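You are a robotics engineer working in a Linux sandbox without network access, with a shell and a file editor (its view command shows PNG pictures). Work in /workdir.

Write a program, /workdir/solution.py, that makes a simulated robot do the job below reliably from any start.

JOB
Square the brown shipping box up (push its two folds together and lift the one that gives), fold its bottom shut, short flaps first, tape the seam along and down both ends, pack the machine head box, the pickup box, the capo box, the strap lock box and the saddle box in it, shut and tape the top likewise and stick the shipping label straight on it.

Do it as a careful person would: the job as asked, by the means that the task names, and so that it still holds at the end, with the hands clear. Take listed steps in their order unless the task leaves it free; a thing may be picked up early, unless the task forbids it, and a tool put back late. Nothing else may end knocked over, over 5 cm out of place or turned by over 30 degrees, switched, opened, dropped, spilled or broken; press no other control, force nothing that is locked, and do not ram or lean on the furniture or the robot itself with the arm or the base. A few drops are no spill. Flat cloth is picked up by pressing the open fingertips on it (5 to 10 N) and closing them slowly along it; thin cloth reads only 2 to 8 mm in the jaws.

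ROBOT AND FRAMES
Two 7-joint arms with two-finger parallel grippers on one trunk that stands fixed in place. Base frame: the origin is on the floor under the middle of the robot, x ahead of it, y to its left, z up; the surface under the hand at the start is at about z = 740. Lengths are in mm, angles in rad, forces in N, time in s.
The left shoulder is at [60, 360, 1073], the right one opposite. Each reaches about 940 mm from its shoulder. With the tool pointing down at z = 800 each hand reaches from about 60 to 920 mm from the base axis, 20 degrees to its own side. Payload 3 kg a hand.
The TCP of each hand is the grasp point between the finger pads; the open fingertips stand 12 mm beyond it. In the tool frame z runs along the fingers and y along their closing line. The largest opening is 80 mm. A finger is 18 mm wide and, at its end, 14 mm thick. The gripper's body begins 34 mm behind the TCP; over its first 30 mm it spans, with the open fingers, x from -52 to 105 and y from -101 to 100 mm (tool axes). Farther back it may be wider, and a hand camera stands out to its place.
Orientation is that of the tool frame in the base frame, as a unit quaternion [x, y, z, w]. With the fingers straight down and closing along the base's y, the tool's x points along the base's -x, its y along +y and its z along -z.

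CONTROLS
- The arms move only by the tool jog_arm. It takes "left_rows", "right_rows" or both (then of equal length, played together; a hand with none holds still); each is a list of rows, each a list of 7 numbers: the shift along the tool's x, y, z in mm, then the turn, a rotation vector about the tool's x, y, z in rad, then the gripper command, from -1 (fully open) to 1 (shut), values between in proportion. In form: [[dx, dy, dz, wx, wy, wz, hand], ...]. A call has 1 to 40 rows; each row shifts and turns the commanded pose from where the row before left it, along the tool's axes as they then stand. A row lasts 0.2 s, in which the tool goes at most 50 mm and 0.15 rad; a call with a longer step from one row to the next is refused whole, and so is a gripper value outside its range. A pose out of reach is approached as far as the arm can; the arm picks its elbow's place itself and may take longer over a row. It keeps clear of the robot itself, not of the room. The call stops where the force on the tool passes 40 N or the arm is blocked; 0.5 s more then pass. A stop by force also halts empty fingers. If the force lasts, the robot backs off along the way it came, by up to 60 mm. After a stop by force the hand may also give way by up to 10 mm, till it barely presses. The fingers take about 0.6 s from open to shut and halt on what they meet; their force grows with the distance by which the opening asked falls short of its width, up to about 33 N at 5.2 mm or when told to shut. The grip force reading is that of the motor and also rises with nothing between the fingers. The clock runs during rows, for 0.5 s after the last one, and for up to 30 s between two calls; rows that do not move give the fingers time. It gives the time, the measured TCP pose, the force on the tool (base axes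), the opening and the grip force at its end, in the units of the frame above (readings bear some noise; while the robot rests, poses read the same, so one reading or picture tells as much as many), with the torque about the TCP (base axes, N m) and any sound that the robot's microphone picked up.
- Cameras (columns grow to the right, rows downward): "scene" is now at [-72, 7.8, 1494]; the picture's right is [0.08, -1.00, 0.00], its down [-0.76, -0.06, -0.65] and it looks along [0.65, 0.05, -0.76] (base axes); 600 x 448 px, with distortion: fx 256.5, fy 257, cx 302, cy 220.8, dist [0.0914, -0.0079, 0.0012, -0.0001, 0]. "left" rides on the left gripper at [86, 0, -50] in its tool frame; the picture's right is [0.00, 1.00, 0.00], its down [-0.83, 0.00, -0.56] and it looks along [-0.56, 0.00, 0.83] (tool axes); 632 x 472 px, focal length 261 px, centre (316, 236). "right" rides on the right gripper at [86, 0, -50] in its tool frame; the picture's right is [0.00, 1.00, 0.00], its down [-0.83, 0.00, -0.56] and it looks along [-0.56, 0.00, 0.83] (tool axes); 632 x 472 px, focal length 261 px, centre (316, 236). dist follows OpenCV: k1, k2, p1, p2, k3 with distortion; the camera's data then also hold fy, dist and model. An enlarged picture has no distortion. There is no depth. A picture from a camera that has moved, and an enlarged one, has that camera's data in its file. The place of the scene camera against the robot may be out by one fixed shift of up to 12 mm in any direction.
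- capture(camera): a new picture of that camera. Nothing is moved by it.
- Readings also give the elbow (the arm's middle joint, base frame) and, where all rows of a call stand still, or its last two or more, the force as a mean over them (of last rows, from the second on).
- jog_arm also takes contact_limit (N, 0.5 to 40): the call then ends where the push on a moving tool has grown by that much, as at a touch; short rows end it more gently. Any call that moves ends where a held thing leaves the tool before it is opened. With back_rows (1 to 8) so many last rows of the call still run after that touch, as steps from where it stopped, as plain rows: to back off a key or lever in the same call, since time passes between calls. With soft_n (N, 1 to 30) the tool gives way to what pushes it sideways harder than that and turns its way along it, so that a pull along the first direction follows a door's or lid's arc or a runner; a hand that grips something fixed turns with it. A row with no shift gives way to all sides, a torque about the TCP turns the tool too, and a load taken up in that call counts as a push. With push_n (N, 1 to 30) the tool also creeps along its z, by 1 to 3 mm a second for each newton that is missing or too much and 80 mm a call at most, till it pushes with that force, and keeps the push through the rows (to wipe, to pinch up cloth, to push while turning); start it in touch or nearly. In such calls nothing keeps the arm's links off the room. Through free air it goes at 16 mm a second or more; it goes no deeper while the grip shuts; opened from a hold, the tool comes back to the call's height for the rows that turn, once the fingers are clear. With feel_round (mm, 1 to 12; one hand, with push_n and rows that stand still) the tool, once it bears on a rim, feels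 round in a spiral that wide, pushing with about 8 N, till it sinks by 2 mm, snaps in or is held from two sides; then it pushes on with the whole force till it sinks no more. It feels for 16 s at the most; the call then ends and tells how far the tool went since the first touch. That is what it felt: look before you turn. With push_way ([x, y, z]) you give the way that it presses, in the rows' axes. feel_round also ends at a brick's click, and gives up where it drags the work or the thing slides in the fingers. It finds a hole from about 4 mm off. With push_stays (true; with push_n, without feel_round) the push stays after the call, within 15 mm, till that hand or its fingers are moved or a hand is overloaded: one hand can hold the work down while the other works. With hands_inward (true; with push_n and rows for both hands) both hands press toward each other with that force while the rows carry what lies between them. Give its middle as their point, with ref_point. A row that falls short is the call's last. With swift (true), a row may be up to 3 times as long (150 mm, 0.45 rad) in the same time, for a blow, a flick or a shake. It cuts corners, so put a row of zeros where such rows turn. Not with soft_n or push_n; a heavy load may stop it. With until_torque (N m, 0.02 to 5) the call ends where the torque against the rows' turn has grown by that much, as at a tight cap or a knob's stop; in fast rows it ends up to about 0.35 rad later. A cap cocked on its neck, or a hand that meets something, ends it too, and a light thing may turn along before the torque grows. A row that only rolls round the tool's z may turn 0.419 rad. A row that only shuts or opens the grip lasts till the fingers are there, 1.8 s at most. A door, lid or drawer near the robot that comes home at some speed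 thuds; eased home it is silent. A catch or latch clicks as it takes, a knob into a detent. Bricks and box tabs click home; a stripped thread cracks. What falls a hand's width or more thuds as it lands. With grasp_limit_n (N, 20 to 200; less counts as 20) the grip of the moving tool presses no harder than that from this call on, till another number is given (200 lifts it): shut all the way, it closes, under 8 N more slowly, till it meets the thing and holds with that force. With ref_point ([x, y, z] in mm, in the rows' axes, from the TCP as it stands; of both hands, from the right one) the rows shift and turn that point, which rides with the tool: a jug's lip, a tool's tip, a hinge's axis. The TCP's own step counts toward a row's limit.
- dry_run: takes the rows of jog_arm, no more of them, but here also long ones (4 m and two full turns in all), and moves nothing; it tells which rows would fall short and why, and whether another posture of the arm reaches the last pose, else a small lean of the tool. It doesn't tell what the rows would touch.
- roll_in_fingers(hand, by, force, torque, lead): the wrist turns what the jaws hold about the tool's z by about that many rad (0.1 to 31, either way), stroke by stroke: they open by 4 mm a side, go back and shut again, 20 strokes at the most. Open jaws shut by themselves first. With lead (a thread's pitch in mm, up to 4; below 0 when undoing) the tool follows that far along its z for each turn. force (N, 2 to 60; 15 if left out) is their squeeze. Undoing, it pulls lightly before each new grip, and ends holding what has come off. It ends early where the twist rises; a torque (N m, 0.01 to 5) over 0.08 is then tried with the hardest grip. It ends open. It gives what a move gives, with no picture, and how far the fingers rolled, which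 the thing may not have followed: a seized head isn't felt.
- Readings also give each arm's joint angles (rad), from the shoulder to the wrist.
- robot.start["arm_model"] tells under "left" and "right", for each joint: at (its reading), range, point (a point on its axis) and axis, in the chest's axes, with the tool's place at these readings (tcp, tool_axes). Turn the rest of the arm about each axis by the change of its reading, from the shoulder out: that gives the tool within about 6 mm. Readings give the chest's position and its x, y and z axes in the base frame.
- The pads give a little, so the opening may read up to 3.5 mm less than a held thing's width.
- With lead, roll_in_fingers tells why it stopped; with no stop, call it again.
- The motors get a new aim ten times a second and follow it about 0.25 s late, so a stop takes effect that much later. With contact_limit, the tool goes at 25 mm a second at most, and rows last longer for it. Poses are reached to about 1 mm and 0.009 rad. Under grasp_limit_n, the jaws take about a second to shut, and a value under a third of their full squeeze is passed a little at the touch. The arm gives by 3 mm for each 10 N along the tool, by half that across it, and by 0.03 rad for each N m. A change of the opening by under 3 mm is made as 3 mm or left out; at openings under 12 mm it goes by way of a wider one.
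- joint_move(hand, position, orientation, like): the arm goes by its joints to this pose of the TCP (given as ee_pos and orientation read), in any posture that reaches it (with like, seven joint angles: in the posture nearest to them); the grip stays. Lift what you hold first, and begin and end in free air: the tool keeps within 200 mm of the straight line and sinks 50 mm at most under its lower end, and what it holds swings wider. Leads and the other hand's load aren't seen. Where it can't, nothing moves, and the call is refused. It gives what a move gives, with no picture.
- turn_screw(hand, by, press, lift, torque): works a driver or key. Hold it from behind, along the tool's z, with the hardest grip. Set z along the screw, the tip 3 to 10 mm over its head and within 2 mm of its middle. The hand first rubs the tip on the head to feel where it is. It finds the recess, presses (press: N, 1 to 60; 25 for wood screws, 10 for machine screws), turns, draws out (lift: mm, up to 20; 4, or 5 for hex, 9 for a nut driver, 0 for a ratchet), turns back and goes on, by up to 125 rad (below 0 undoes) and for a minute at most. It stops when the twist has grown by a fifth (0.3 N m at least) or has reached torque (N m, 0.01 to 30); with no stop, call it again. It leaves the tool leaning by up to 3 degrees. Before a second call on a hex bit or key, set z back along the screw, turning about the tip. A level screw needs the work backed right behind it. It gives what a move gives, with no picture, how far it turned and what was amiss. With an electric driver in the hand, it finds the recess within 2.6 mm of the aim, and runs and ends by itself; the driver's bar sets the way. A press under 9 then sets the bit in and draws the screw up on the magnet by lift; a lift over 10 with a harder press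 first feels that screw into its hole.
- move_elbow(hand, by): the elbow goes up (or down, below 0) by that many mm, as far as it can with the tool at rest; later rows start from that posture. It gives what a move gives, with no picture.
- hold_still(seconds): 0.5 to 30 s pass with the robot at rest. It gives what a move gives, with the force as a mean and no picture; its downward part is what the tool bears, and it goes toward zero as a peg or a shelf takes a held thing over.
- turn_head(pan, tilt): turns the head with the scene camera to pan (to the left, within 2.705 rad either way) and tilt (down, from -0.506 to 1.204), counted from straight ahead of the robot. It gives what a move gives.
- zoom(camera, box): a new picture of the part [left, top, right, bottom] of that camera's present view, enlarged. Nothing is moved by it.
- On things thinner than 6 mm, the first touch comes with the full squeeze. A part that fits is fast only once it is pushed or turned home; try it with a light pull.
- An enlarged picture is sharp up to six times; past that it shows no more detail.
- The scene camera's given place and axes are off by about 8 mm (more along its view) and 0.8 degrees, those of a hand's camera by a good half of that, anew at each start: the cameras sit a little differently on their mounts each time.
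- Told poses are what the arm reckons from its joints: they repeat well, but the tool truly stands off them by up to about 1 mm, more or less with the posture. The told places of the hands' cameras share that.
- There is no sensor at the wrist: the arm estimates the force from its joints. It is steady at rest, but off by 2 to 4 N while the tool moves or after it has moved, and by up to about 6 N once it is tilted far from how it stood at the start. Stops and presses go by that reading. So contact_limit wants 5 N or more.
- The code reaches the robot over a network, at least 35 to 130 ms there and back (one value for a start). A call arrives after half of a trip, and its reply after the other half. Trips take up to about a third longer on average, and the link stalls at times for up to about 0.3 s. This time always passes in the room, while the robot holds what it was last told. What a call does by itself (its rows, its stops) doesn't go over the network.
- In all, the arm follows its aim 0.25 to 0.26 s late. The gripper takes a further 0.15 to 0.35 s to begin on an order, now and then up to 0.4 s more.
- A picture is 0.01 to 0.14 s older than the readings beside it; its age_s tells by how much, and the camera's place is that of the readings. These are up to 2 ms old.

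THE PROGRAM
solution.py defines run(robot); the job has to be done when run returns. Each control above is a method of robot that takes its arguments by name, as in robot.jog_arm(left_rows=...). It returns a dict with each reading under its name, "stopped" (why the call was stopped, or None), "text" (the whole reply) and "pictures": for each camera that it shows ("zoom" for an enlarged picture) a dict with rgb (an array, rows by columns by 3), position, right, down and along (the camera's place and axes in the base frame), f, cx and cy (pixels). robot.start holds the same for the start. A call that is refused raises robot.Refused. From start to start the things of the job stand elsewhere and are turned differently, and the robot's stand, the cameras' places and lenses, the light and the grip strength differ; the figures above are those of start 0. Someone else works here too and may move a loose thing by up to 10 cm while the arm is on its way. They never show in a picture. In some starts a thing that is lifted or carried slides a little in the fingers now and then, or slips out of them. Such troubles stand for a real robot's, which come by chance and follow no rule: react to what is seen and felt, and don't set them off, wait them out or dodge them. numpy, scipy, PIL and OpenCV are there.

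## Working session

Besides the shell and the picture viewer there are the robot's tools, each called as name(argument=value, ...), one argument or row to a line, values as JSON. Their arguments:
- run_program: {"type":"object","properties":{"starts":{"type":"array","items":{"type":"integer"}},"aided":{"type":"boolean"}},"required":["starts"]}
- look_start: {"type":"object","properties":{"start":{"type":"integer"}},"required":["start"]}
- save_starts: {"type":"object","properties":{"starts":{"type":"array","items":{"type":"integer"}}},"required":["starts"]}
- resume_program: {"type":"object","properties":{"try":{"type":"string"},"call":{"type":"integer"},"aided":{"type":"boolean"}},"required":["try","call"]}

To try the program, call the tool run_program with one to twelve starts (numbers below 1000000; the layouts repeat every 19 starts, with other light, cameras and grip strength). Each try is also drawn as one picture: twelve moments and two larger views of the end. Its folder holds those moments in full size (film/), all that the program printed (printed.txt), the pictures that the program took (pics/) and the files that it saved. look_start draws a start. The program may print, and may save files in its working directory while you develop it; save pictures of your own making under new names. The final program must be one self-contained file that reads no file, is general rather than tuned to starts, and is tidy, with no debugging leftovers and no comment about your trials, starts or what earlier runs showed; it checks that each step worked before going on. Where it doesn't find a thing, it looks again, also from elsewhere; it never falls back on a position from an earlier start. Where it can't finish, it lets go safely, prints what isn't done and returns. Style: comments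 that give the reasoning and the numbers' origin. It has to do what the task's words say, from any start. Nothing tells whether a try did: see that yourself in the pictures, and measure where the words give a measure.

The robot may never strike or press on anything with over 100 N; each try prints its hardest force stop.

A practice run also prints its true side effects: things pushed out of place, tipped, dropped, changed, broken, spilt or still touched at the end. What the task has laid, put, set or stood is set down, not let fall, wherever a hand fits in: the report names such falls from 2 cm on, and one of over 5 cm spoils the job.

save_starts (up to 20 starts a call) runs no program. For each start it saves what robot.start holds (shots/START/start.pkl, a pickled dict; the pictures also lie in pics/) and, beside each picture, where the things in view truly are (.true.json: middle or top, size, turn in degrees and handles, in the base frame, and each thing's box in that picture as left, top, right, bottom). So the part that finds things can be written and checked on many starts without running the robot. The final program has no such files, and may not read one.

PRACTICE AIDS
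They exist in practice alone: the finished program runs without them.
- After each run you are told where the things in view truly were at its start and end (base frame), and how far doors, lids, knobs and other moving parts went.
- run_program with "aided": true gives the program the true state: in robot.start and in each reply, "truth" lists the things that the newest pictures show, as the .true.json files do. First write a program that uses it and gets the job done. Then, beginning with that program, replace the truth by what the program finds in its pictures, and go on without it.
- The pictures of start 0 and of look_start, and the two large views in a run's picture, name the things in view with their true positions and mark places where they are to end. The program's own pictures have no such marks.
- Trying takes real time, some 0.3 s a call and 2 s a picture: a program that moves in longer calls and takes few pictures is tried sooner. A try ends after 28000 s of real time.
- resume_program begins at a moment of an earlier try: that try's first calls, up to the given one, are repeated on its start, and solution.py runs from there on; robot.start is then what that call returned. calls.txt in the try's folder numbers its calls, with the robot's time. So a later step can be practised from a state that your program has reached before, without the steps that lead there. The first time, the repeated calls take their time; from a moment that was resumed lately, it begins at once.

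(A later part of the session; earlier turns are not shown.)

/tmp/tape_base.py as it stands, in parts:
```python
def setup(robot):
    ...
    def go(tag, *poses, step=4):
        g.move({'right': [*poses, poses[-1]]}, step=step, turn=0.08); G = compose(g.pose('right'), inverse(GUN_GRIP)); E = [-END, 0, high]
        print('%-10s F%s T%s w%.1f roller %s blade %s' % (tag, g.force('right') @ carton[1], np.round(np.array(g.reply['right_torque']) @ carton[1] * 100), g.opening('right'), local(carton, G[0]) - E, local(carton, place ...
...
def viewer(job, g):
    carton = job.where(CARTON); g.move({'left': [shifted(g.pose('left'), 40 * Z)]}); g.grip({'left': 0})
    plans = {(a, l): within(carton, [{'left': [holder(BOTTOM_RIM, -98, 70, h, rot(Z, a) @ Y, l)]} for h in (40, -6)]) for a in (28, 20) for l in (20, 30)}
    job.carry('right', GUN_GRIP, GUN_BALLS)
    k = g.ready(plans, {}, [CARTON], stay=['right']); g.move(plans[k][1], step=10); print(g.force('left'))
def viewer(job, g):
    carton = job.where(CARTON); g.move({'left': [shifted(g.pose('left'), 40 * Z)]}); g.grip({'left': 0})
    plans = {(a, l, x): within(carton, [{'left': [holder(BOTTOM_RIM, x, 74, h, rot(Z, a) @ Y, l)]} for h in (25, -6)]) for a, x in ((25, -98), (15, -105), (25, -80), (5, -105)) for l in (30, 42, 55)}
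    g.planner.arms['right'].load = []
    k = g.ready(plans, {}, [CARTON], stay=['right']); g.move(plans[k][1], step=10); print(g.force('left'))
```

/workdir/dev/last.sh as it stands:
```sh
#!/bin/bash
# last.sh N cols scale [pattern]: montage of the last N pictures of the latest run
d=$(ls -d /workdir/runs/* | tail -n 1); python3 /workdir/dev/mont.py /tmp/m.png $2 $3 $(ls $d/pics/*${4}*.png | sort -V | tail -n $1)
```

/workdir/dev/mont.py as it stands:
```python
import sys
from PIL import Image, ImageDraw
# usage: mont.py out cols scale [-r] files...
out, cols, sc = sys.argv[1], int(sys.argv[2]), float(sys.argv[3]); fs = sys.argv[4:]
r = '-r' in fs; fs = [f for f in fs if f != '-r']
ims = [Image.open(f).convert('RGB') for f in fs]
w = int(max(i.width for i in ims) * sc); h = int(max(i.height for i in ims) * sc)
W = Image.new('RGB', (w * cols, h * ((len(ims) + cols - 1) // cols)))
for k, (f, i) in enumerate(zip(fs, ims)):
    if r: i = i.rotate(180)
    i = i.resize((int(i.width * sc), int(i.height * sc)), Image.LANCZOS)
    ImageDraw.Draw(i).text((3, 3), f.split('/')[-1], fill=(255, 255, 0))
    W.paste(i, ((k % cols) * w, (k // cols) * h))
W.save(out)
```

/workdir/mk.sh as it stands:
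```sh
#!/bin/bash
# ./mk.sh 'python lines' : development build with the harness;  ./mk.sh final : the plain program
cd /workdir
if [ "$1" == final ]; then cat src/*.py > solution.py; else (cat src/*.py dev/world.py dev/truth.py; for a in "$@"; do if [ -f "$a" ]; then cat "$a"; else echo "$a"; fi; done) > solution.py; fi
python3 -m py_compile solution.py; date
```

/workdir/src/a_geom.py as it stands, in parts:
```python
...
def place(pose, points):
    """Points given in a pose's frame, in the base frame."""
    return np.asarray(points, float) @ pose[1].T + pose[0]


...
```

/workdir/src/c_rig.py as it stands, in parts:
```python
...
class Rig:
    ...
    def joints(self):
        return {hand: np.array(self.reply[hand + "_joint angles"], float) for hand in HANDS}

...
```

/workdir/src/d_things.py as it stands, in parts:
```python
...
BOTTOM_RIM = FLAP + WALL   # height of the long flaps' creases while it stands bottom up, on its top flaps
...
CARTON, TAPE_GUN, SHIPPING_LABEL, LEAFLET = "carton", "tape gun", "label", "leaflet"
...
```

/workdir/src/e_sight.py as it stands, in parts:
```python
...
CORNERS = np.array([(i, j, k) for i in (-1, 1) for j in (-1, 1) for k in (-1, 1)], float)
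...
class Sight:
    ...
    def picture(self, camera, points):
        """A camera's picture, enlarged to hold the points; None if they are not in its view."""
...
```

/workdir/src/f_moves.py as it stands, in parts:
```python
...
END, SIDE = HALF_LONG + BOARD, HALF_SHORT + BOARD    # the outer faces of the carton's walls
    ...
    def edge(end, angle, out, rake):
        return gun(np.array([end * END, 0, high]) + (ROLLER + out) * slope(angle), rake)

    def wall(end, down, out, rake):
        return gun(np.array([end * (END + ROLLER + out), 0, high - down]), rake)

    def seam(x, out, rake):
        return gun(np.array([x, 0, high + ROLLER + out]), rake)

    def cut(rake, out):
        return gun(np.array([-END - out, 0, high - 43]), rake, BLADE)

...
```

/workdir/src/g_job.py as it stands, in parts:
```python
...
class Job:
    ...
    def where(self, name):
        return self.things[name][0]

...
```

```bash
cd /workdir; cat dev/fake.py dev/world.py dev/layouts.py; cat runs/062_start6/printed.txt | tail -40
```

```text
"""offline kinematic check: python3 dev/fake.py layouts [first_step last_step] [-v]"""
import sys, glob, os
os.environ['OMP_NUM_THREADS'] = os.environ['OPENBLAS_NUM_THREADS'] = '1'
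for f in sorted(glob.glob('/workdir/src/*.py')) + ['/workdir/dev/world.py']: exec(compile(open(f).read(), f, 'exec'))
class Fake:
    class Refused(Exception): pass
    def __init__(s, n):
        s.start = pickle.load(open('/workdir/shots/%d/start.pkl' % n, 'rb')); s.n = n; s.clock = 0
        s.arms = {h: Arm(s.start['arm_model'][h], np.array(s.start['chest position'])) for h in HANDS}
        s.q = {h: np.array(s.start[h + '_joint angles']) for h in HANDS}; s.w = {h: 80. for h in HANDS}; s.inhand = {h: 0 for h in HANDS}
        s.aim = {h: s.arms[h].pose(s.q[h]) for h in HANDS}; s.start = dict(s.start, **s.reply())
    def reply(s):
        r = {'stopped': None, 'clock': s.clock, 'text': ''}
        for h in HANDS:
            p, R = s.arms[h].pose(s.q[h]); r.update({h + '_ee_pos': p, h + '_orientation': Rotation.from_matrix(R).as_quat(), h + '_contact_force': np.zeros(3), h + '_grip_width': s.w[h], h + '_joint angles': s.q[h]})
        return r
    def jog_arm(s, **kw):
        t = 0
        for h in HANDS:
            poses = []
            for row in kw.get(h + '_rows', []):
                s.aim[h] = compose(s.aim[h], (np.array(row[:3]), Rotation.from_rotvec(row[3:6]).as_matrix())); poses.append(s.aim[h]); s.w[h] = max((1 - row[6]) * 40, s.inhand[h])
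                if s.w[h] > s.inhand[h]: s.inhand[h] = 0
            if poses: s.q[h] = s.arms[h].follow(s.q[h][None], poses)[0][0, -1]; t = max(t, sum(max(0.2, np.linalg.norm(r[:3]) / 25 * ('contact_limit' in kw)) for r in kw[h + '_rows']))
        s.clock += t + 0.6; return s.reply()
    def joint_move(s, hand, position, orientation, like):
        s.clock += 1 + 1.5 * np.abs(s.q[hand] - like).max(); s.aim[hand] = (np.array(position), Rotation.from_quat(orientation).as_matrix())
        s.q[hand] = s.arms[hand].follow(np.array(like)[None], [s.aim[hand]])[0][0, -1]; return s.reply()
    def hold_still(s, seconds): s.clock += seconds; return s.reply()
def _take(g, widths, squeeze=200):
    g.robot.inhand.update(widths); g.grip({h: 0 for h in widths}); return True
def _press(g, hand, way, force, most):
    gone = most - 10; g.move({hand: [shifted(g.aim[hand], gone * way)]}); g.robot.clock += 5; return gone
Rig.take, Rig.press = _take, _press
def _look(s, name, shape=None, value=None, **kw):
    if shape: s.things[name] = (s.things[name][0], shape(value))
    return value
Sight.survey = lambda s: (fill_room(s.rig.room, s.rig.robot.n), [s.rig.park(h) for h in HANDS]); Sight.look = _look; Sight.held = lambda s, name, hand, solids, grip: grip
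LOG = []; _choose = Planner.choose; _select = Rig.select; VERB = '-v' in sys.argv
def choose(P, *a, **k): r = _choose(P, *a, **k); P.spares.append(r[0]); return r
def select(g, plans, jaws, touch=(), stay=()):
    g.planner.spares = []; sp, key, tracks = _select(g, plans, jaws, touch=touch, stay=stay)
    if QUIET: return sp, key, tracks
    if tracks is None: LOG.append('NONE')
    elif sp < 0.2 or len(g.planner.spares) > 1: LOG.append('%.1f%s' % (sp, ('#%d' % list(plans).index(key)) * (len(plans) > 1)))
    if sp < 0 and VERB:
        for k in ([key] if tracks is not None else list(plans)[:4]): LOG.append('\n   %s' % (k,)); why(g, plans[k], touch, stay, jaws, lambda x: LOG.append('\n' + x))
        LOG.append('\n')
    return sp, key, tracks
QUIET = []; _wp = Job.work_place; _ra = Job.reserve_at
def reserve_at(j, pose, rim): r = _ra(j, pose, rim); QUIET.append(r); return r
def work_place(j, rim):
    QUIET.append(-9)
    try: p = _wp(j, rim); LOG.append('W(%d,%d,%d)n%d:%.1f' % (*p[0][:2], heading(p[1][:, 0]), len(QUIET) - 1, max(QUIET))); return p
    finally: QUIET.clear()
Job.work_place, Job.reserve_at = work_place, reserve_at
Planner.choose, Rig.select, Planner.spares = choose, select, []
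if __name__ == '__main__':
    args = [a for a in sys.argv[1:] if a[0] != '-']
    for a in sys.argv[1:]:
        if a.startswith('-x'): exec(a[2:])
    for n in (range(19) if args[0] == 'all' else eval('[%s]' % args[0])):
        t0 = time.time(); robot = Fake(n); job = Job(robot); out = []
        for i, (what, method, *a) in enumerate(job.steps()):
            if len(args) > 1 and i > int(args[1]): break
            LOG.clear()
            try: method(*a)
            except Failed as e: out.append('[%d %s FAILED %s]' % (i, ' '.join(LOG), e)); break
            if LOG: out.append('[%d %s]' % (i, ' '.join(LOG)))
        print('L%d' % n, ' '.join(out), 'clock %.0f cpu %.0f' % (robot.clock, time.time() - t0), flush=True)
# ---- development: rough truth of each layout
import json, glob, pickle, os, time
np.set_printoptions(precision=1, suppress=True, linewidth=170)
WALLS = {2: 620., 16: 590., 1: 560., 5: 555.}
GUNS = {1: (455, -235, -2), 16: (692, -232, -15.6)}
LEAF = {0: (870, 100, -90), 1: (773, 213, -107), 2: (870, 210, -90), 3: (890, 140, -90), 4: (870, 140, -90), 5: (890, 230, -90), 6: (900, 140, -90), 7: (870, 110, -90), 8: (790, 100, -90), 9: (770, 170, -85), 10: (870, 160, -90), 11: (780, 90, -97), 12: (782, 99, -75), 13: (930, 340, -90), 14: (885, 120, -90), 15: (860, 155, -90), 16: (1030, 200, -80), 17: (820, 190, -90), 18: (990, 130, -90)}
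def layout_things(n):
    out = {}
    for f in sorted(glob.glob('/workdir/shots/%d/pics/*.true.json' % n)):
        for t in json.load(open(f))['things']: out.setdefault(t['name'], t)
    return out
def true_pose(name, T):
    if name in GOODS and name in T: return spot([*T[name]['centre'][:2], TABLE], T[name]['yaw'])
    if name == TAPE_GUN and 'red tape gun' in T: t = T['red tape gun']; return compose(spot(t['centre'], t['yaw']), spot((141.5, -50.5, 0)))
    if name == SHIPPING_LABEL and 'shipping label' in T: t = T['shipping label']; return spot(t['centre'], t['yaw'] + 90)
def fill_room(room, n):
    T = layout_things(n); room.wall = (np.array([0, WALLS.get(n, 545.), 0]), -Y)
    if n in GUNS: T['red tape gun'] = {'centre': [*GUNS[n][:2], 769.], 'yaw': GUNS[n][2]}
    for name in GOODS: room.things[name] = (true_pose(name, T), goods_solids(name))
    room.things[TAPE_GUN] = (true_pose(TAPE_GUN, T), GUN); room.things[SHIPPING_LABEL] = (true_pose(SHIPPING_LABEL, T), LABEL)
    t = T['brown shipping box']; room.things[CARTON] = (compose(spot([*t['centre'][:2], TABLE], t['yaw']), spot((-115, 0, 0))), lying_carton(2.))
    room.things[LEAFLET] = (spot([*LEAF[n][:2], TABLE], LEAF[n][2]), LEAFLET_BOARD)
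    room.front = (np.array([place(room.things[CARTON][0], [201, 0, 0])[0] - 150, 0, 0]), X)
def why(rig, phases, touch=(), stay=(), jaws=None, log=print, shared=None):
    P = rig.planner; paths = chain(phases); now = {h: q if h in stay or h in paths else PARKED[h] for h, q in rig.joints().items()}
    for h in HANDS: P.arms[h].opening = (jaws or {}).get(h, rig.opening(h))
    ends = np.cumsum([len(next(iter(p.values()))) for p in phases]); ph = lambda leg: int(np.searchsorted(ends, leg))
    dense, legs = densify({h: [p[0]] + list(p) for h, p in paths.items()}, 30, 0.12); best = {}
    for h in paths:
        arm = P.arms[h]; Q = now[h][None] if h in stay else arm.postures(dense[h][0], now[h], P.rng)
        if not len(Q): log('     %s first pose unreachable %s' % (h, dense[h][0][0])); continue
        T, res = arm.follow(Q, dense[h]); cl = np.array([P.clearance(h, t, touch).min() for t in T])
        i = int(np.argmax(np.minimum(res, cl / ARM_GAP - 1))); t = T[i]; c, r, link = arm.balls(t); k = int(np.argmin(P.clearance(h, t, touch)))
        bonus = 15. * (link >= 7); parts = {}
        def note(n, gp, ok): gp = np.where(ok, gp + bonus, 999); parts[n] = (gp.min(), link[gp.argmin()])
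        note('bench', c[k, :, 2] - TABLE - r, (link >= 2) & (link < 8)); note('wall', (c[k] - rig.room.wall[0]) @ rig.room.wall[1] - r, link >= 2)
        for n, (pose, solids) in rig.room.things.items(): note(n, np.min([s.gaps(local(pose, c[k])) for s in solids], axis=0) - r, (link >= 2) & ((link < 5) | (n not in touch)))
        n = min(parts, key=parts.get); m = np.minimum(t - arm.low, arm.high - t); j = np.unravel_index(m.argmin(), m.shape)
        log('     %s res %.1f (j%d %.2f ph%d) clear %.0f ph%d [%s %.0f link%d] q0 %s' % (h[0], res[i], j[1] + 1, m.min(), ph(legs[j[0]]), cl[i], ph(legs[k]), n, *parts[n], np.round(t[0], 1)))
        joins = next(k for k, p in enumerate(phases) if h in p); t = t.copy(); t[[ph(l) < joins for l in legs]] = now[h]; best[h] = t
    m = ball_gap(*[x for h in HANDS for x in P.shape(h, best.get(h, np.tile(now[h], (len(legs), 1))), True)]); m[[ph(l) >= (shared or 99) for l in legs]] = 999; k = int(m.argmin())
    B = [P.arms[h].balls(best.get(h, np.tile(now[h], (len(legs), 1)))[k:k + 1]) for h in HANDS]; D = np.linalg.norm(B[0][0][0][:, None] - B[1][0][0], axis=2) - B[0][1][:, None] - B[1][1]; a, b = np.unravel_index(D.argmin(), D.shape)
    log('     mutual %.0f ph%d links %d %d at %s' % (m.min(), ph(legs[k]), B[0][2][a], B[1][2][b], B[0][0][0][a].round()))
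    if os.environ.get('DRAW'): draw(rig, {h: best.get(h, np.tile(now[h], (len(legs), 1)))[k] for h in HANDS})
def draw(rig, q, out='/tmp/m.png'):
    S = 0.5; tiles = []
    for a, b, o in ((-Y, -X, (640, 1000)), (X, -Z, (150, 1600))):
        im = np.full((560, 620, 3), 255, np.uint8); px = lambda p: (int((p @ a + o[0]) * S), int((p @ b + o[1]) * S))
        for name, (pose, solids) in rig.room.things.items():
            for s in solids:
                pts = place(compose(pose, s.pose), np.array([[i, j, k] for i in (-1, 1) for j in (-1, 1) for k in (-1, 1)]) * s.half); cv2.polylines(im, [cv2.convexHull(np.array([px(p) for p in pts]))], True, (120, 120, 120))
        for h, col in (('left', (200, 0, 0)), ('right', (0, 0, 200))):
            c, r, link = rig.planner.arms[h].balls(q[h][None])
            for p, rr in zip(c[0], r): cv2.circle(im, px(p), int(rr * S), col)
        tiles.append(im)
    cv2.imwrite(out, np.hstack(tiles))
import json, glob, numpy as np, cv2
def things(n):
    out = {}
    for f in sorted(glob.glob('/workdir/shots/%d/pics/*.true.json' % n)):
        for t in json.load(open(f))['things']: out.setdefault(t['name'], t)
    return out
if __name__ == '__main__':
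    S = 0.26; W, H = int(1200 * S), int(900 * S); tiles = []
    for n in range(19):
        T = things(n); im = np.full((H, W, 3), 255, np.uint8)
        px = lambda p: (int((620 - p[1]) * S), int((1080 - p[0]) * S))
        for x in range(200, 1100, 200): cv2.line(im, px((x, 620)), px((x, -580)), (225, 225, 225))
        for y in range(-400, 601, 200): cv2.line(im, px((0, y)), px((1100, y)), (225, 225, 225) if y else (170, 170, 170))
        for name, t in T.items():
            if 'size' not in t or 'yaw' not in t or 'inside' in name: continue
            c = np.array(t['centre'][:2], float); s = np.array(t['size'][:2]) / 2; a = np.radians(t['yaw']); R = np.array([[np.cos(a), -np.sin(a)], [np.sin(a), np.cos(a)]])
            if name == 'brown shipping box': c = c + R @ [86, 0]; s = np.array([201, 137])
            col = (0, 90, 160) if name == 'brown shipping box' else (0, 0, 255) if 'gun' in name else (0, 150, 0) if name.endswith(' box') else (255, 0, 0) if 'label' in name else (90, 90, 90)
            cv2.polylines(im, [np.array([px(c + R @ (s * k)) for k in ((1, 1), (1, -1), (-1, -1), (-1, 1))])], True, col)
            if 'gun' in name: cv2.circle(im, px(c + R @ [36, 8.5]), int(54 * S), col)
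        cv2.putText(im, str(n), (3, 14), 0, 0.5, (0, 0, 0)); cv2.rectangle(im, (0, 0), (W - 1, H - 1), (0, 0, 0)); tiles.append(im)
    tiles.append(tiles[0] * 0 + 255)
    cv2.imwrite('/tmp/m.png', np.vstack([np.hstack(tiles[i:i + 5]) for i in range(0, 20, 5)]))
resumed at clock 218.8 saved 144.9
felt [0.7 0.1 1.5]
top        F[1.  0.1 1.8] T[  9. -30.  -1.] w22.1 roller [ 6.4 -0.6 11.7] blade [19.  -0.8 36.2]
corner     F[ 0.8 -1.2 -6.1] T[21. 34.  6.] w22.1 roller [-13.4  -1.4  -9.7] blade [-5.  -1.3 16.6]
   plan (25, 30, -98) 1.5
[-2.   4.6 12.7]
   NOTE #87 jog_arm ['heard: rip']
11         F[-3.2  0.7 -6. ] T[17. 80.  0.] w22.1 roller [ -8.9  -2.1 -12.1] blade [-0.1 -2.  14. ]
   NOTE #89 jog_arm ['heard: rip']
wall 30    F[-2.4 -0.1 -5.6] T[12. 91.  7.] w22.4 roller [ -7.9  -1.4 -30.1] blade [ 0.8 -1.3 -3.9]
wall 55    F[-2.1 -1.  -6. ] T[11. 81.  7.] w22.4 roller [ -7.8  -1.8 -55.3] blade [  1.   -1.7 -29.2]
   NOTE #93 jog_arm ['heard: snap']
tip        F[ 0.   0.  -7.5] T[ 30.  14. -22.] w22.4 roller [ -7.7  -0.9 -53.8] blade [  4.3  -0.9 -29. ]
tip        F[-0.4  0.6 -6. ] T[ 11.  24. -21.] w22.4 roller [-10.6  -1.  -52.1] blade [  4.2  -1.  -28.8]
tip        F[-2.2 -1.5 -3.3] T[  6.  43. -10.] w22.4 roller [-17.   -0.6 -48.1] blade [  1.8  -0.5 -27.9]
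off        F[ 0.7  0.  -5.5] T[13. 13. -6.] w22.1 roller [-35.4  -0.8 -50.8] blade [-18.6  -0.9 -28.9]
```

```bash
cd /workdir; cp /tmp/tape_base.py dev/tape_base.py; cat > /tmp/t.py <<'EOF'
def run(robot):
    job, g = setup(robot); S = lambda: job.sight.picture('left', place(job.where(CARTON), [-END - 15, 0, BOTTOM_RIM - 35] + CORNERS * [30, 20, 50]))
    go('top', seam(4 - END, -4, -40))
    go('corner', *[edge(a, o, r) for a, o, r in ((110, 0, -42), (135, 2, -45), (160, 2, -48))], wall(11, 2, -50)); viewer(job, g)
    go('11', wall(11, -7, -50))
    for d in range(17, 78, 6): go('wall %d' % d, wall(d, -7, -50))
    S()
    go('lift', wall(77, 3, -50)); S()
    go('lift', wall(77, 8, -50)); S()
    go('back', wall(77, -2, -50)); S()
    for out in (0, -2, -4): go('tip %d' % out, cut(52, out, -42))
    S()
    for d in (46, 40, 34, 28): go('up %d' % d, cut(d, -3, -42)); S()
    go('off', cut(28, 20, -40)); S()
EOF
./mk.sh 'aid()' 'FROM=(57,5)' dev/tape_base.py /tmp/t.py; grep -n "go(6\|go(5\|go(7\|snap\|rip'" runs/057_start6/printed.txt
```

```text
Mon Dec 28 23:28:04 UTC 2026
47:   NOTE #115 jog_arm ['heard: rip']
50:   NOTE #117 jog_arm ['heard: rip']
53:   NOTE #119 jog_arm ['heard: rip']
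58:   NOTE #125 jog_arm ['heard: rip, rip, rip, rip, rip']
60:   NOTE #126 jog_arm ['heard: rip']
61:   228 #127 go(5, 4)                           l F[-1.4  2.6 14.9] d[ 1.3 -0.2  6.2] w79.9 | r F[-2.3  2.1 -5.6] d[-2.3 -0.1 -0.5] w22.4
62:   231 #128 go(6, 4)                           l F[ 0.1  1.3 13.7] d[ 1.5 -0.5  6.2] w79.9 | r F[-4.8  5.5 -0.3] d[-4.3  1.8  2. ] w22.4
63:   233 #129 go(7, 8)                           l F[-0.5  1.3 14.5] d[ 1.5 -0.5  6.2] w79.9 | r F[ 1.5 -1.  -6.2] d[-0.1 -0.6 -0.4] w22.1
66:   NOTE #133 joint_move ['heard: snap']
```

resume_program(
  try="runs/057_start6",
  call=125,
  aided=true,
)

```text
start 6: the program ran to its end; ended at 262 s after 39 calls; force stops 0; side effects: post carton back bottom is still touched; post gun is still touched; picture: runs/063_start6/film.png
truly, at the start (base frame, mm): brown shipping box middle [535.0, 171.0, 742.0], turned -90.0 degrees; machine head box middle [726.0, 376.0, 759.0], turned -90.0 degrees; brown shipping box inside top [490.0, 171.0, 829.0], turned -90.0 degrees; pickup box middle [411.0, 440.0, 758.0], turned -83.0 degrees; capo box middle [594.0, 447.0, 754.0], turned -87.0 degrees; strap lock box middle [798.0, 248.0, 755.0], turned -62.0 degrees; saddle box middle [821.0, 36.0, 752.0], turned -68.0 degrees; shipping label middle [680.0, -380.0, 815.0], turned -90.0 degrees; brown shipping box back wall middle [535.0, -1.0, 752.0], turned to 178.0 degrees (shut 90.0, open 0.0); red tape gun middle [548.0, -216.0, 769.0], turned 2.0 degrees; brown shipping box back bottom flap middle [441.0, -1.0, 752.0], turned to 0.0 degrees (shut 90.0, open 0.0); brown shipping box back top flap middle [629.0, -1.0, 752.0], turned to 0.0 degrees (shut 90.0, open 0.0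); brown shipping box left bottom flap middle [445.0, 200.0, 749.0], turned to 0.0 degrees (shut 90.0, open 0.0); brown shipping box front bottom flap middle [441.0, 171.0, 742.0], turned to 0.0 degrees (shut 90.0, open 0.0); brown shipping box left wall middle [535.0, 200.0, 749.0], turned to 2.0 degrees (shut 90.0, open 0.0); brown shipping box front top flap middle [629.0, 171.0, 742.0], turned to 0.0 degrees (shut 90.0, open 0.0)
truly, at the end (base frame, mm): brown shipping box middle [474.0, 3.0, 877.0], turned -48.0 degrees; machine head box middle [726.0, 376.0, 759.0], turned -90.0 degrees; brown shipping box inside top [540.0, 62.0, 922.0], turned -48.0 degrees; pickup box middle [411.0, 440.0, 758.0], turned -83.0 degrees; capo box middle [594.0, 447.0, 754.0], turned -87.0 degrees; strap lock box middle [798.0, 248.0, 755.0], turned -62.0 degrees; shipping label middle [680.0, -380.0, 815.0], turned -90.0 degrees; red tape gun middle [400.0, 211.0, 1018.0], turned -51.0 degrees; brown shipping box left bottom flap middle [491.0, 116.0, 924.0], turned to 89.9 degrees (shut 90.0, open 0.0); brown shipping box left wall middle [462.0, 149.0, 877.0], turned to 89.7 degrees (shut 90.0, open 0.0); brown shipping box back bottom flap middle [573.0, 91.0, 928.0], turned to 90.2 degrees (shut 90.0, open 0.0); brown shipping box back wall middle [606.0, 120.0, 877.0], turned to 90.3 degrees (shut 90.0, open 0.0); brown shipping box front bottom flap middle [507.0, 32.0, 928.0], turned to 90.2 degrees (shut 90.0, open 0.0); brown shipping box left top flap middle [462.0, 149.0, 787.0], turned to -1.1 degrees (shut 90.0, open 0.0); brown shipping box back top flap middle [604.0, 119.0, 783.0], turned to 2.1 degrees (shut 90.0, open 0.0)
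truly, parts that move: brown shipping box back wall turns from 90 (shut) to 0 (open) degrees: 178 at the start, 90.3 to 178 on the way, 90.3 at the end; brown shipping box back bottom flap turns from 90 (shut) to 0 (open) degrees: 0 at the start, 0 to 90.3 on the way, 90.2 at the end; brown shipping box back top flap turns from 90 (shut) to 0 (open) degrees: 0 at the start, 0 to 2.2 on the way, 2.1 at the end; brown shipping box left bottom flap turns from 90 (shut) to 0 (open) degrees: 0 at the start, 0 to 90 on the way, 89.9 at the end; brown shipping box front bottom flap turns from 90 (shut) to 0 (open) degrees: 0 at the start, 0 to 90.2 on the way, 90.2 at the end; brown shipping box left wall turns from 90 (shut) to 0 (open) degrees: 2 at the start, 2 to 89.7 on the way, 89.7 at the end; brown shipping box front top flap turns from 90 (shut) to 0 (open) degrees: 0 at the start, 0 to 0.4 on the way, 0.4 at the end; brown shipping box left top flap turns from 90 (shut) to 0 (open) degrees: -1.1 at the start, -1.1 to -1.1 on the way, -1.1 at the end
 -1.3 16.6]
   plan (25, 30, -98) 1.5
[-1.4  3.3 12.8]
   NOTE #86 jog_arm ['heard: rip']
11         F[-4.2  0.7 -5.7] T[ 14.  76. -13.] w22.1 roller [ -8.6  -1.8 -11.6] blade [ 0.2 -1.7 14.5]
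   NOTE #87 jog_arm ['heard: rip']
wall 17    F[-3.4  0.9 -5.2] T[  1.  74. -19.] w22.4 roller [ -8.2  -1.8 -17.4] blade [ 0.5 -1.7  8.8]
wall 23    F[-2.3 -0.1 -6.6] T[16. 64. -5.] w22.4 roller [ -7.9  -2.3 -22.8] blade [ 0.7 -2.1  3.4]
wall 29    F[-3.   0.3 -6.2] T[14. 78.  3.] w22.4 roller [ -8.3  -1.8 -29.1] blade [ 0.4 -1.7 -3. ]
wall 35    F[-1.9  0.4 -5.6] T[22. 61. 14.] w22.4 roller [ -8.4  -1.7 -34.5] blade [ 0.3 -1.6 -8.3]
wall 41    F[-3.1 -0.4 -7. ] T[34. 58.  7.] w22.4 roller [ -8.1  -2.1 -41.5] blade [  0.6  -2.  -15.3]
wall 47    F[-1.9 -0.8 -6.3] T[16. 72. 15.] w22.4 roller [ -7.8  -2.  -46.9] blade [  0.8  -1.9 -20.7]
wall 53    F[-2.   0.7 -5.1] T[ 2. 69.  1.] w22.4 roller [ -8.1  -2.1 -52.1] blade [  0.6  -2.  -25.9]
wall 59    F[-1.4  0.4 -4.8] T[19. 79.  8.] w22.4 roller [ -8.2  -2.2 -57.7] blade [  0.4  -2.1 -31.5]
wall 65    F[-1.9 -0.7 -5.2] T[ 5. 68. 17.] w22.4 roller [ -8.1  -2.6 -64.7] blade [  0.5  -2.5 -38.5]
wall 71    F[-2.  -0.2 -5.7] T[24. 74.  7.] w22.4 roller [ -7.9  -2.6 -70.5] blade [  0.7  -2.6 -44.3]
wall 77    F[-2.2  0.4 -6.1] T[26. 67.  9.] w22.4 roller [ -8.   -1.8 -76.4] blade [  0.6  -1.8 -50.2]
lift       F[ 1.4 -0.1 -6.8] T[29. 29. -2.] w22.4 roller [-14.5  -2.2 -74.9] blade [ -6.2  -2.2 -48.6]
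lift       F[ 1.  -0.8 -5.7] T[14. 23. -5.] w22.4 roller [-19.4  -2.4 -74.8] blade [-11.1  -2.4 -48.5]
back       F[ 0.6  0.4 -6.2] T[  1.  15. -12.] w22.4 roller [ -9.4  -2.1 -74.7] blade [ -1.1  -2.1 -48.4]
tip 0      F[-2.1 -0.3 -5.8] T[19. 33.  0.] w22.4 roller [-13.3  -1.5 -74.6] blade [ -1.3  -1.5 -49.7]
tip -2     F[-4.4  0.1 -4.9] T[11. 55. -2.] w22.4 roller [-13.7  -1.6 -74.6] blade [ -1.6  -1.7 -49.9]
tip -4     F[-6.5 -0.5 -4.2] T[21. 47.  0.] w22.4 roller [-13.1  -0.8 -74.3] blade [ -1.   -0.9 -49.5]
up 46      F[-3.1 -0.2 -5.2] T[ 21.  32. -14.] w22.4 roller [-10.5  -1.2 -68.9] blade [  1.5  -1.3 -44. ]
up 40      F[ 1.4 -0.6 -6.3] T[ 16.  21. -10.] w22.4 roller [ -8.9  -2.3 -63. ] blade [  3.   -2.3 -38.2]
up 34      F[ 0.5  0.2 -6.3] T[ 26.  25. -25.] w22.4 roller [ -9.   -2.4 -57.3] blade [  3.   -2.4 -32.5]
up 28      F[-0.7  0.2 -6.2] T[  8.  16. -28.] w22.4 roller [ -9.   -2.4 -50.8] blade [  3.   -2.4 -26. ]
off        F[ 1.  -0.9 -6.5] T[23. 25.  2.] w22.4 roller [-32.2  -1.8 -50.4] blade [-19.5  -1.8 -25.9]
```

```bash
cd /workdir; sh dev/last.sh 10 4 0.72
```

```text
(no output)
```

View /tmp/m.png

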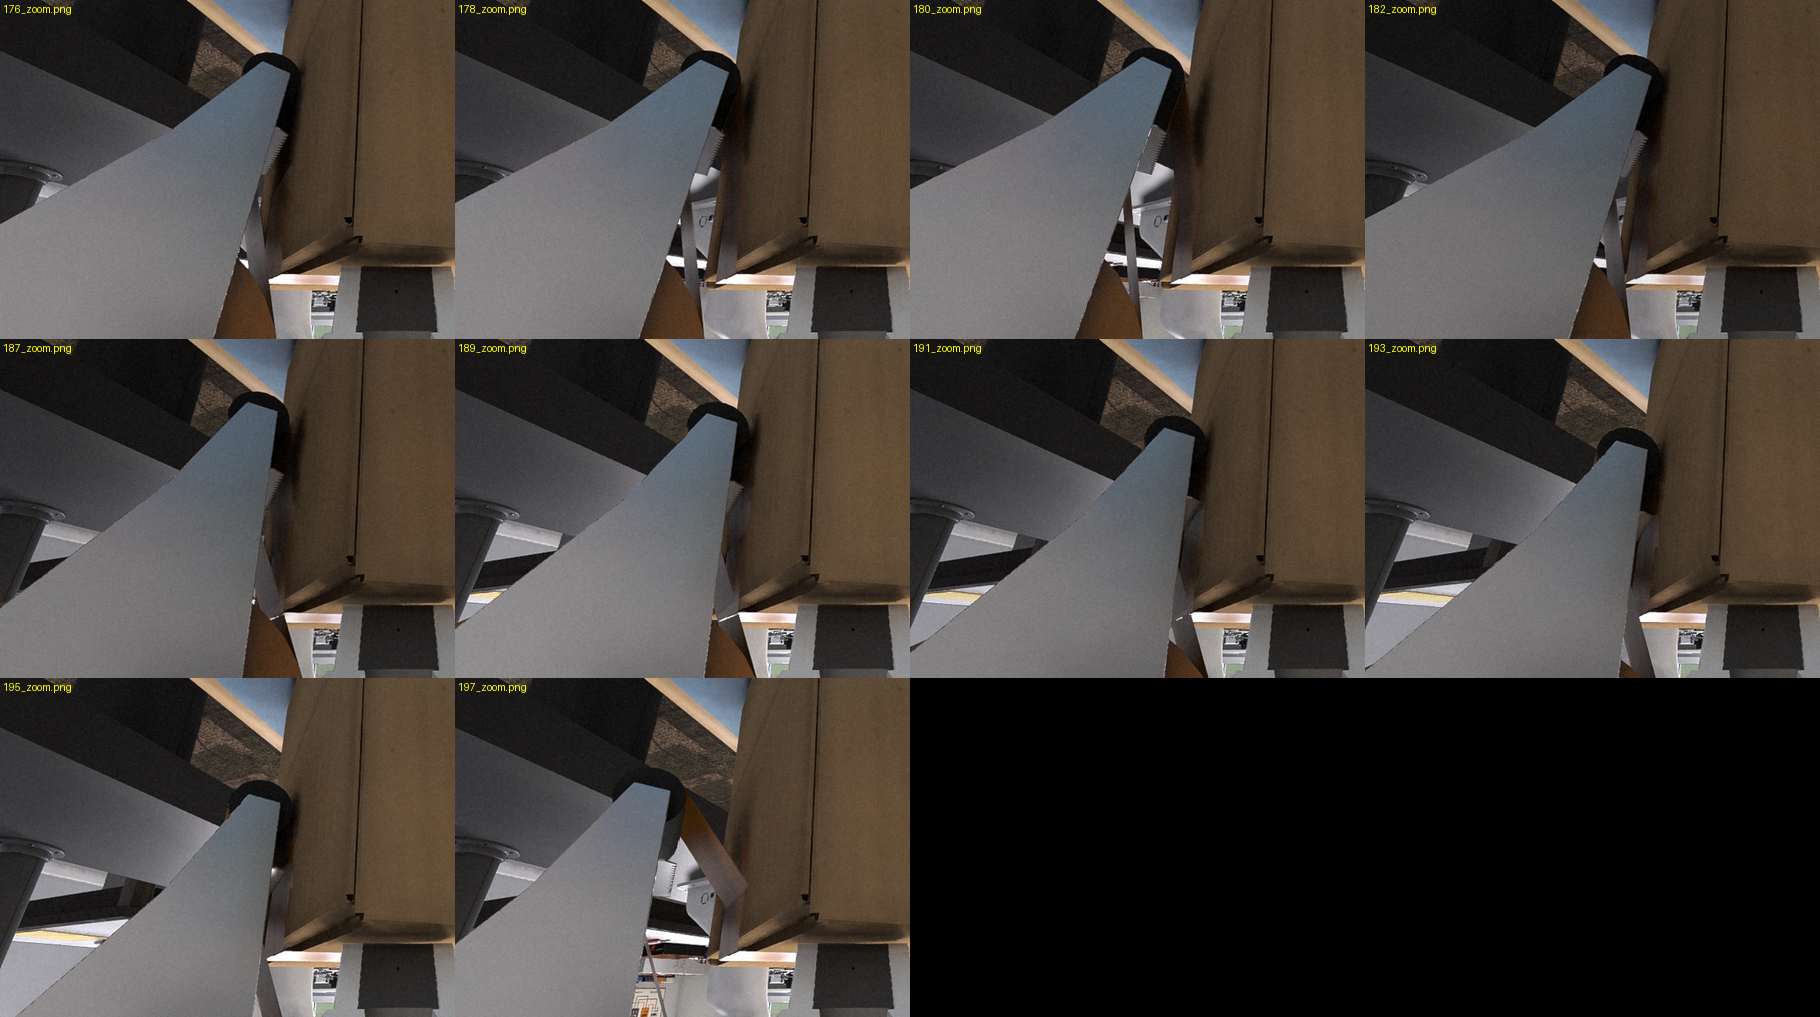

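```bash
cd /workdir; cat > /tmp/t.py <<'EOF'
def run(robot):
    job, g = setup(robot); S = lambda: job.sight.picture('left', place(job.where(CARTON), [-END - 15, 0, BOTTOM_RIM - 35] + CORNERS * [30, 20, 50]))
    go('top', seam(4 - END, -4, -40))
    go('corner', *[edge(a, o, r) for a, o, r in ((110, 0, -42), (135, 2, -45), (160, 2, -48))], wall(11, 2, -50)); viewer(job, g)
    R = -50
    try:
        for r in (-55, -60, -65, -70, -75): go('rake %d' % r, wall(11, 2, r)); R = r; print(g.joints()['right'].round(2).tolist())
    except Failed as e: print(e)
    go('11', wall(11, -7, R))
    for d in range(17, 66, 6): go('wall %d' % d, wall(d, -7, R))
    S()
    go('lift', wall(65, 8, R)); S()
    go('back', wall(65, -5, R)); S()
    for r in (-55, -50, -47, -44, -41, -38): go('tip %d' % r, wall(65, -5, r))
    S()
    go('off', cut(40, 20, -40)); S()
EOF
./mk.sh 'aid()' 'FROM=(57,5)' dev/tape_base.py /tmp/t.py
```

```text
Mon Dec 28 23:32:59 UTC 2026
```

resume_program(
  try="runs/057_start6",
  call=125,
  aided=true,
)

```text
start 6: the program ran to its end; ended at 262 s after 33 calls; force stops 0; side effects: post carton back bottom is still touched; post gun is still touched; picture: runs/064_start6/film.png
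truly, at the start (base frame, mm): brown shipping box middle [535.0, 171.0, 742.0], turned -90.0 degrees; machine head box middle [726.0, 376.0, 759.0], turned -90.0 degrees; brown shipping box inside top [490.0, 171.0, 829.0], turned -90.0 degrees; pickup box middle [411.0, 440.0, 758.0], turned -83.0 degrees; capo box middle [594.0, 447.0, 754.0], turned -87.0 degrees; strap lock box middle [798.0, 248.0, 755.0], turned -62.0 degrees; saddle box middle [821.0, 36.0, 752.0], turned -68.0 degrees; shipping label middle [680.0, -380.0, 815.0], turned -90.0 degrees; brown shipping box back wall middle [535.0, -1.0, 752.0], turned to 178.0 degrees (shut 90.0, open 0.0); red tape gun middle [548.0, -216.0, 769.0], turned 2.0 degrees; brown shipping box back bottom flap middle [441.0, -1.0, 752.0], turned to 0.0 degrees (shut 90.0, open 0.0); brown shipping box back top flap middle [629.0, -1.0, 752.0], turned to 0.0 degrees (shut 90.0, open 0.0); brown shipping box left bottom flap middle [445.0, 200.0, 749.0], turned to 0.0 degrees (shut 90.0, open 0.0); brown shipping box front bottom flap middle [441.0, 171.0, 742.0], turned to 0.0 degrees (shut 90.0, open 0.0); brown shipping box left wall middle [535.0, 200.0, 749.0], turned to 2.0 degrees (shut 90.0, open 0.0); brown shipping box front top flap middle [629.0, 171.0, 742.0], turned to 0.0 degrees (shut 90.0, open 0.0)
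truly, at the end (base frame, mm): brown shipping box middle [488.0, 0.0, 878.0], turned -44.0 degrees; machine head box middle [726.0, 376.0, 759.0], turned -90.0 degrees; brown shipping box inside top [549.0, 64.0, 922.0], turned -44.0 degrees; pickup box middle [411.0, 440.0, 758.0], turned -83.0 degrees; capo box middle [594.0, 447.0, 754.0], turned -87.0 degrees; strap lock box middle [798.0, 248.0, 755.0], turned -62.0 degrees; shipping label middle [680.0, -380.0, 815.0], turned -90.0 degrees; red tape gun middle [405.0, 210.0, 1006.0], turned -51.0 degrees; brown shipping box left bottom flap middle [496.0, 114.0, 924.0], turned to 89.9 degrees (shut 90.0, open 0.0); brown shipping box left wall middle [465.0, 144.0, 877.0], turned to 89.7 degrees (shut 90.0, open 0.0); brown shipping box back bottom flap middle [580.0, 95.0, 928.0], turned to 90.2 degrees (shut 90.0, open 0.0); brown shipping box back wall middle [610.0, 127.0, 878.0], turned to 90.3 degrees (shut 90.0, open 0.0); brown shipping box front bottom flap middle [518.0, 32.0, 928.0], turned to 90.2 degrees (shut 90.0, open 0.0); brown shipping box left top flap middle [464.0, 144.0, 787.0], turned to -1.1 degrees (shut 90.0, open 0.0); brown shipping box back top flap middle [609.0, 126.0, 784.0], turned to 1.5 degrees (shut 90.0, open 0.0)
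truly, parts that move: brown shipping box back wall turns from 90 (shut) to 0 (open) degrees: 178 at the start, 90.3 to 178 on the way, 90.3 at the end; brown shipping box back bottom flap turns from 90 (shut) to 0 (open) degrees: 0 at the start, 0 to 90.3 on the way, 90.2 at the end; brown shipping box back top flap turns from 90 (shut) to 0 (open) degrees: 0 at the start, 0 to 2.3 on the way, 1.5 at the end; brown shipping box left bottom flap turns from 90 (shut) to 0 (open) degrees: 0 at the start, 0 to 90 on the way, 89.9 at the end; brown shipping box front bottom flap turns from 90 (shut) to 0 (open) degrees: 0 at the start, 0 to 90.2 on the way, 90.2 at the end; brown shipping box left wall turns from 90 (shut) to 0 (open) degrees: 2 at the start, 2 to 89.7 on the way, 89.7 at the end; brown shipping box front top flap turns from 90 (shut) to 0 (open) degrees: 0 at the start, 0 to 0.5 on the way, 0.5 at the end; brown shipping box left top flap turns from 90 (shut) to 0 (open) degrees: -1.1 at the start, -1.1 to -1.1 on the way, -1.1 at the end
ade [-5.2 -1.4 16.1]
   plan (25, 30, -98) 1.5
[-0.8  1.8 12.9]
rake -55   F[ 1.1  0.3 -6.4] T[24. 34. 10.] w22.1 roller [-13.4  -1.  -10. ] blade [-7.3 -1.1 16.9]
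[0.24, 0.66, 1.23, 2.02, -2.15, 1.37, 1.1]
rake -60   F[ 1.1  0.5 -6.2] T[21. 25. -3.] w22.1 roller [-14.   -0.9 -10.4] blade [-9.3 -0.9 16.8]
[0.3, 0.68, 1.19, 2.01, -2.16, 1.41, 1.07]
the right hand fell short by 23 mm and 0.12 rad
   NOTE #89 jog_arm ['heard: rip']
11         F[-3.2 -0.3 -7. ] T[14. 78. 13.] w22.4 roller [ -8.7   0.2 -12. ] blade [-4.6  0.2 15.3]
   NOTE #90 jog_arm ['heard: rip']
wall 17    F[-3.8  0.6 -5.9] T[30. 84. 17.] w22.4 roller [ -8.2   0.1 -17.3] blade [-4.2  0.2  9.9]
wall 23    F[-3.3 -0.7 -6.2] T[19. 77.  5.] w22.4 roller [ -7.4   0.9 -23.4] blade [-3.4  0.9  3.9]
wall 29    F[-2.3  0.1 -6. ] T[20. 84. 17.] w22.4 roller [ -7.7   0.6 -29.1] blade [-3.7  0.6 -1.8]
   NOTE #93 jog_arm ['heard: rip']
wall 35    F[-4.   1.2 -6.4] T[ 22.  73. -16.] w22.4 roller [ -7.8   0.2 -35.2] blade [-3.7  0.2 -8. ]
wall 41    F[-3.3  0.4 -5.2] T[17. 88.  3.] w22.4 roller [ -7.7   0.5 -41.6] blade [ -3.7   0.6 -14.4]
wall 47    F[-3.7 -0.4 -5.7] T[11. 72. 12.] w22.4 roller [ -7.5   1.4 -46.8] blade [ -3.5   1.4 -19.5]
wall 53    F[-3.7  0.2 -6.3] T[23. 67. 11.] w22.4 roller [ -7.8   1.6 -53. ] blade [ -3.8   1.6 -25.7]
wall 59    F[-2.9  0.1 -6.5] T[27. 64.  7.] w22.4 roller [ -7.5   1.3 -58.8] blade [ -3.6   1.4 -31.5]
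wall 65    F[-3.3  0.4 -5.9] T[17. 68. 12.] w22.4 roller [ -7.6   1.2 -64.5] blade [ -3.6   1.3 -37.2]
lift       F[ 0.5 -0.5 -6.1] T[22. 22. -4.] w22.4 roller [-14.    1.2 -62.9] blade [-10.5   1.2 -35.5]
back       F[-2.7 -0.6 -6.4] T[  1.  42. -19.] w22.4 roller [ -4.    1.  -64.4] blade [ -0.2   1.1 -37.1]
tip -55    F[-2.  -0.5 -7.1] T[ 22.  49. -12.] w22.4 roller [ -3.    0.2 -63.9] blade [  3.1   0.3 -37. ]
tip -50    F[-0.6 -0.4 -6. ] T[ 22.  50. -11.] w22.4 roller [ -2.4   1.2 -62.8] blade [  5.9   1.3 -36.5]
tip -47    F[-0.3  0.3 -6.8] T[ 14.  51. -20.] w22.4 roller [ -2.5   2.  -62.7] blade [  7.2   2.  -36.9]
   NOTE #107 jog_arm ['heard: snap']
tip -44    F[-1.1 -0.8 -5.2] T[17. 46.  6.] w22.4 roller [ -2.6   1.  -62.8] blade [  8.4   1.1 -37.5]
tip -41    F[-4.5  0.1 -3.9] T[25. 37. -8.] w22.4 roller [ -3.6   0.8 -62. ] blade [  8.7   0.8 -37.3]
tip -38    F[-8.7 -0.2 -1.6] T[  2.  66. -14.] w22.4 roller [ -7.1   1.4 -61.9] blade [  6.7   1.5 -38. ]
off        F[ 1.  -0.4 -6.5] T[29. 14.  3.] w22.4 roller [-28.8   1.  -63.1] blade [-15.9   1.1 -38.7]
```

```bash
cd /workdir; sh dev/last.sh 5 3 0.9; cat runs/064_start6/printed.txt | head -12; ls runs/064_start6/film
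```

```text
resumed at clock 218.8 saved 144.9
felt [0.7 0.1 1.5]
top        F[1.4 0.7 0. ] T[ 13. -38.  -5.] w22.1 roller [ 6.7 -1.4 11.8] blade [19.3 -1.5 36.3]
corner     F[ 1.  -1.4 -6.2] T[28. 25.  8.] w22.1 roller [-13.6  -1.4 -10.2] blade [-5.2 -1.4 16.1]
   plan (25, 30, -98) 1.5
[-0.8  1.8 12.9]
rake -55   F[ 1.1  0.3 -6.4] T[24. 34. 10.] w22.1 roller [-13.4  -1.  -10. ] blade [-7.3 -1.1 16.9]
[0.24, 0.66, 1.23, 2.02, -2.15, 1.37, 1.1]
rake -60   F[ 1.1  0.5 -6.2] T[21. 25. -3.] w22.1 roller [-14.   -0.9 -10.4] blade [-9.3 -0.9 16.8]
[0.3, 0.68, 1.19, 2.01, -2.16, 1.41, 1.07]
the right hand fell short by 23 mm and 0.12 rad
   NOTE #89 jog_arm ['heard: rip']
00_213s.png
01_213s.png
02_225s.png
03_225s.png
04_225s.png
05_238s.png
06_238s.png
07_251s.png
08_251s.png
09_251s.png
10_262s.png
11_262s.png
```

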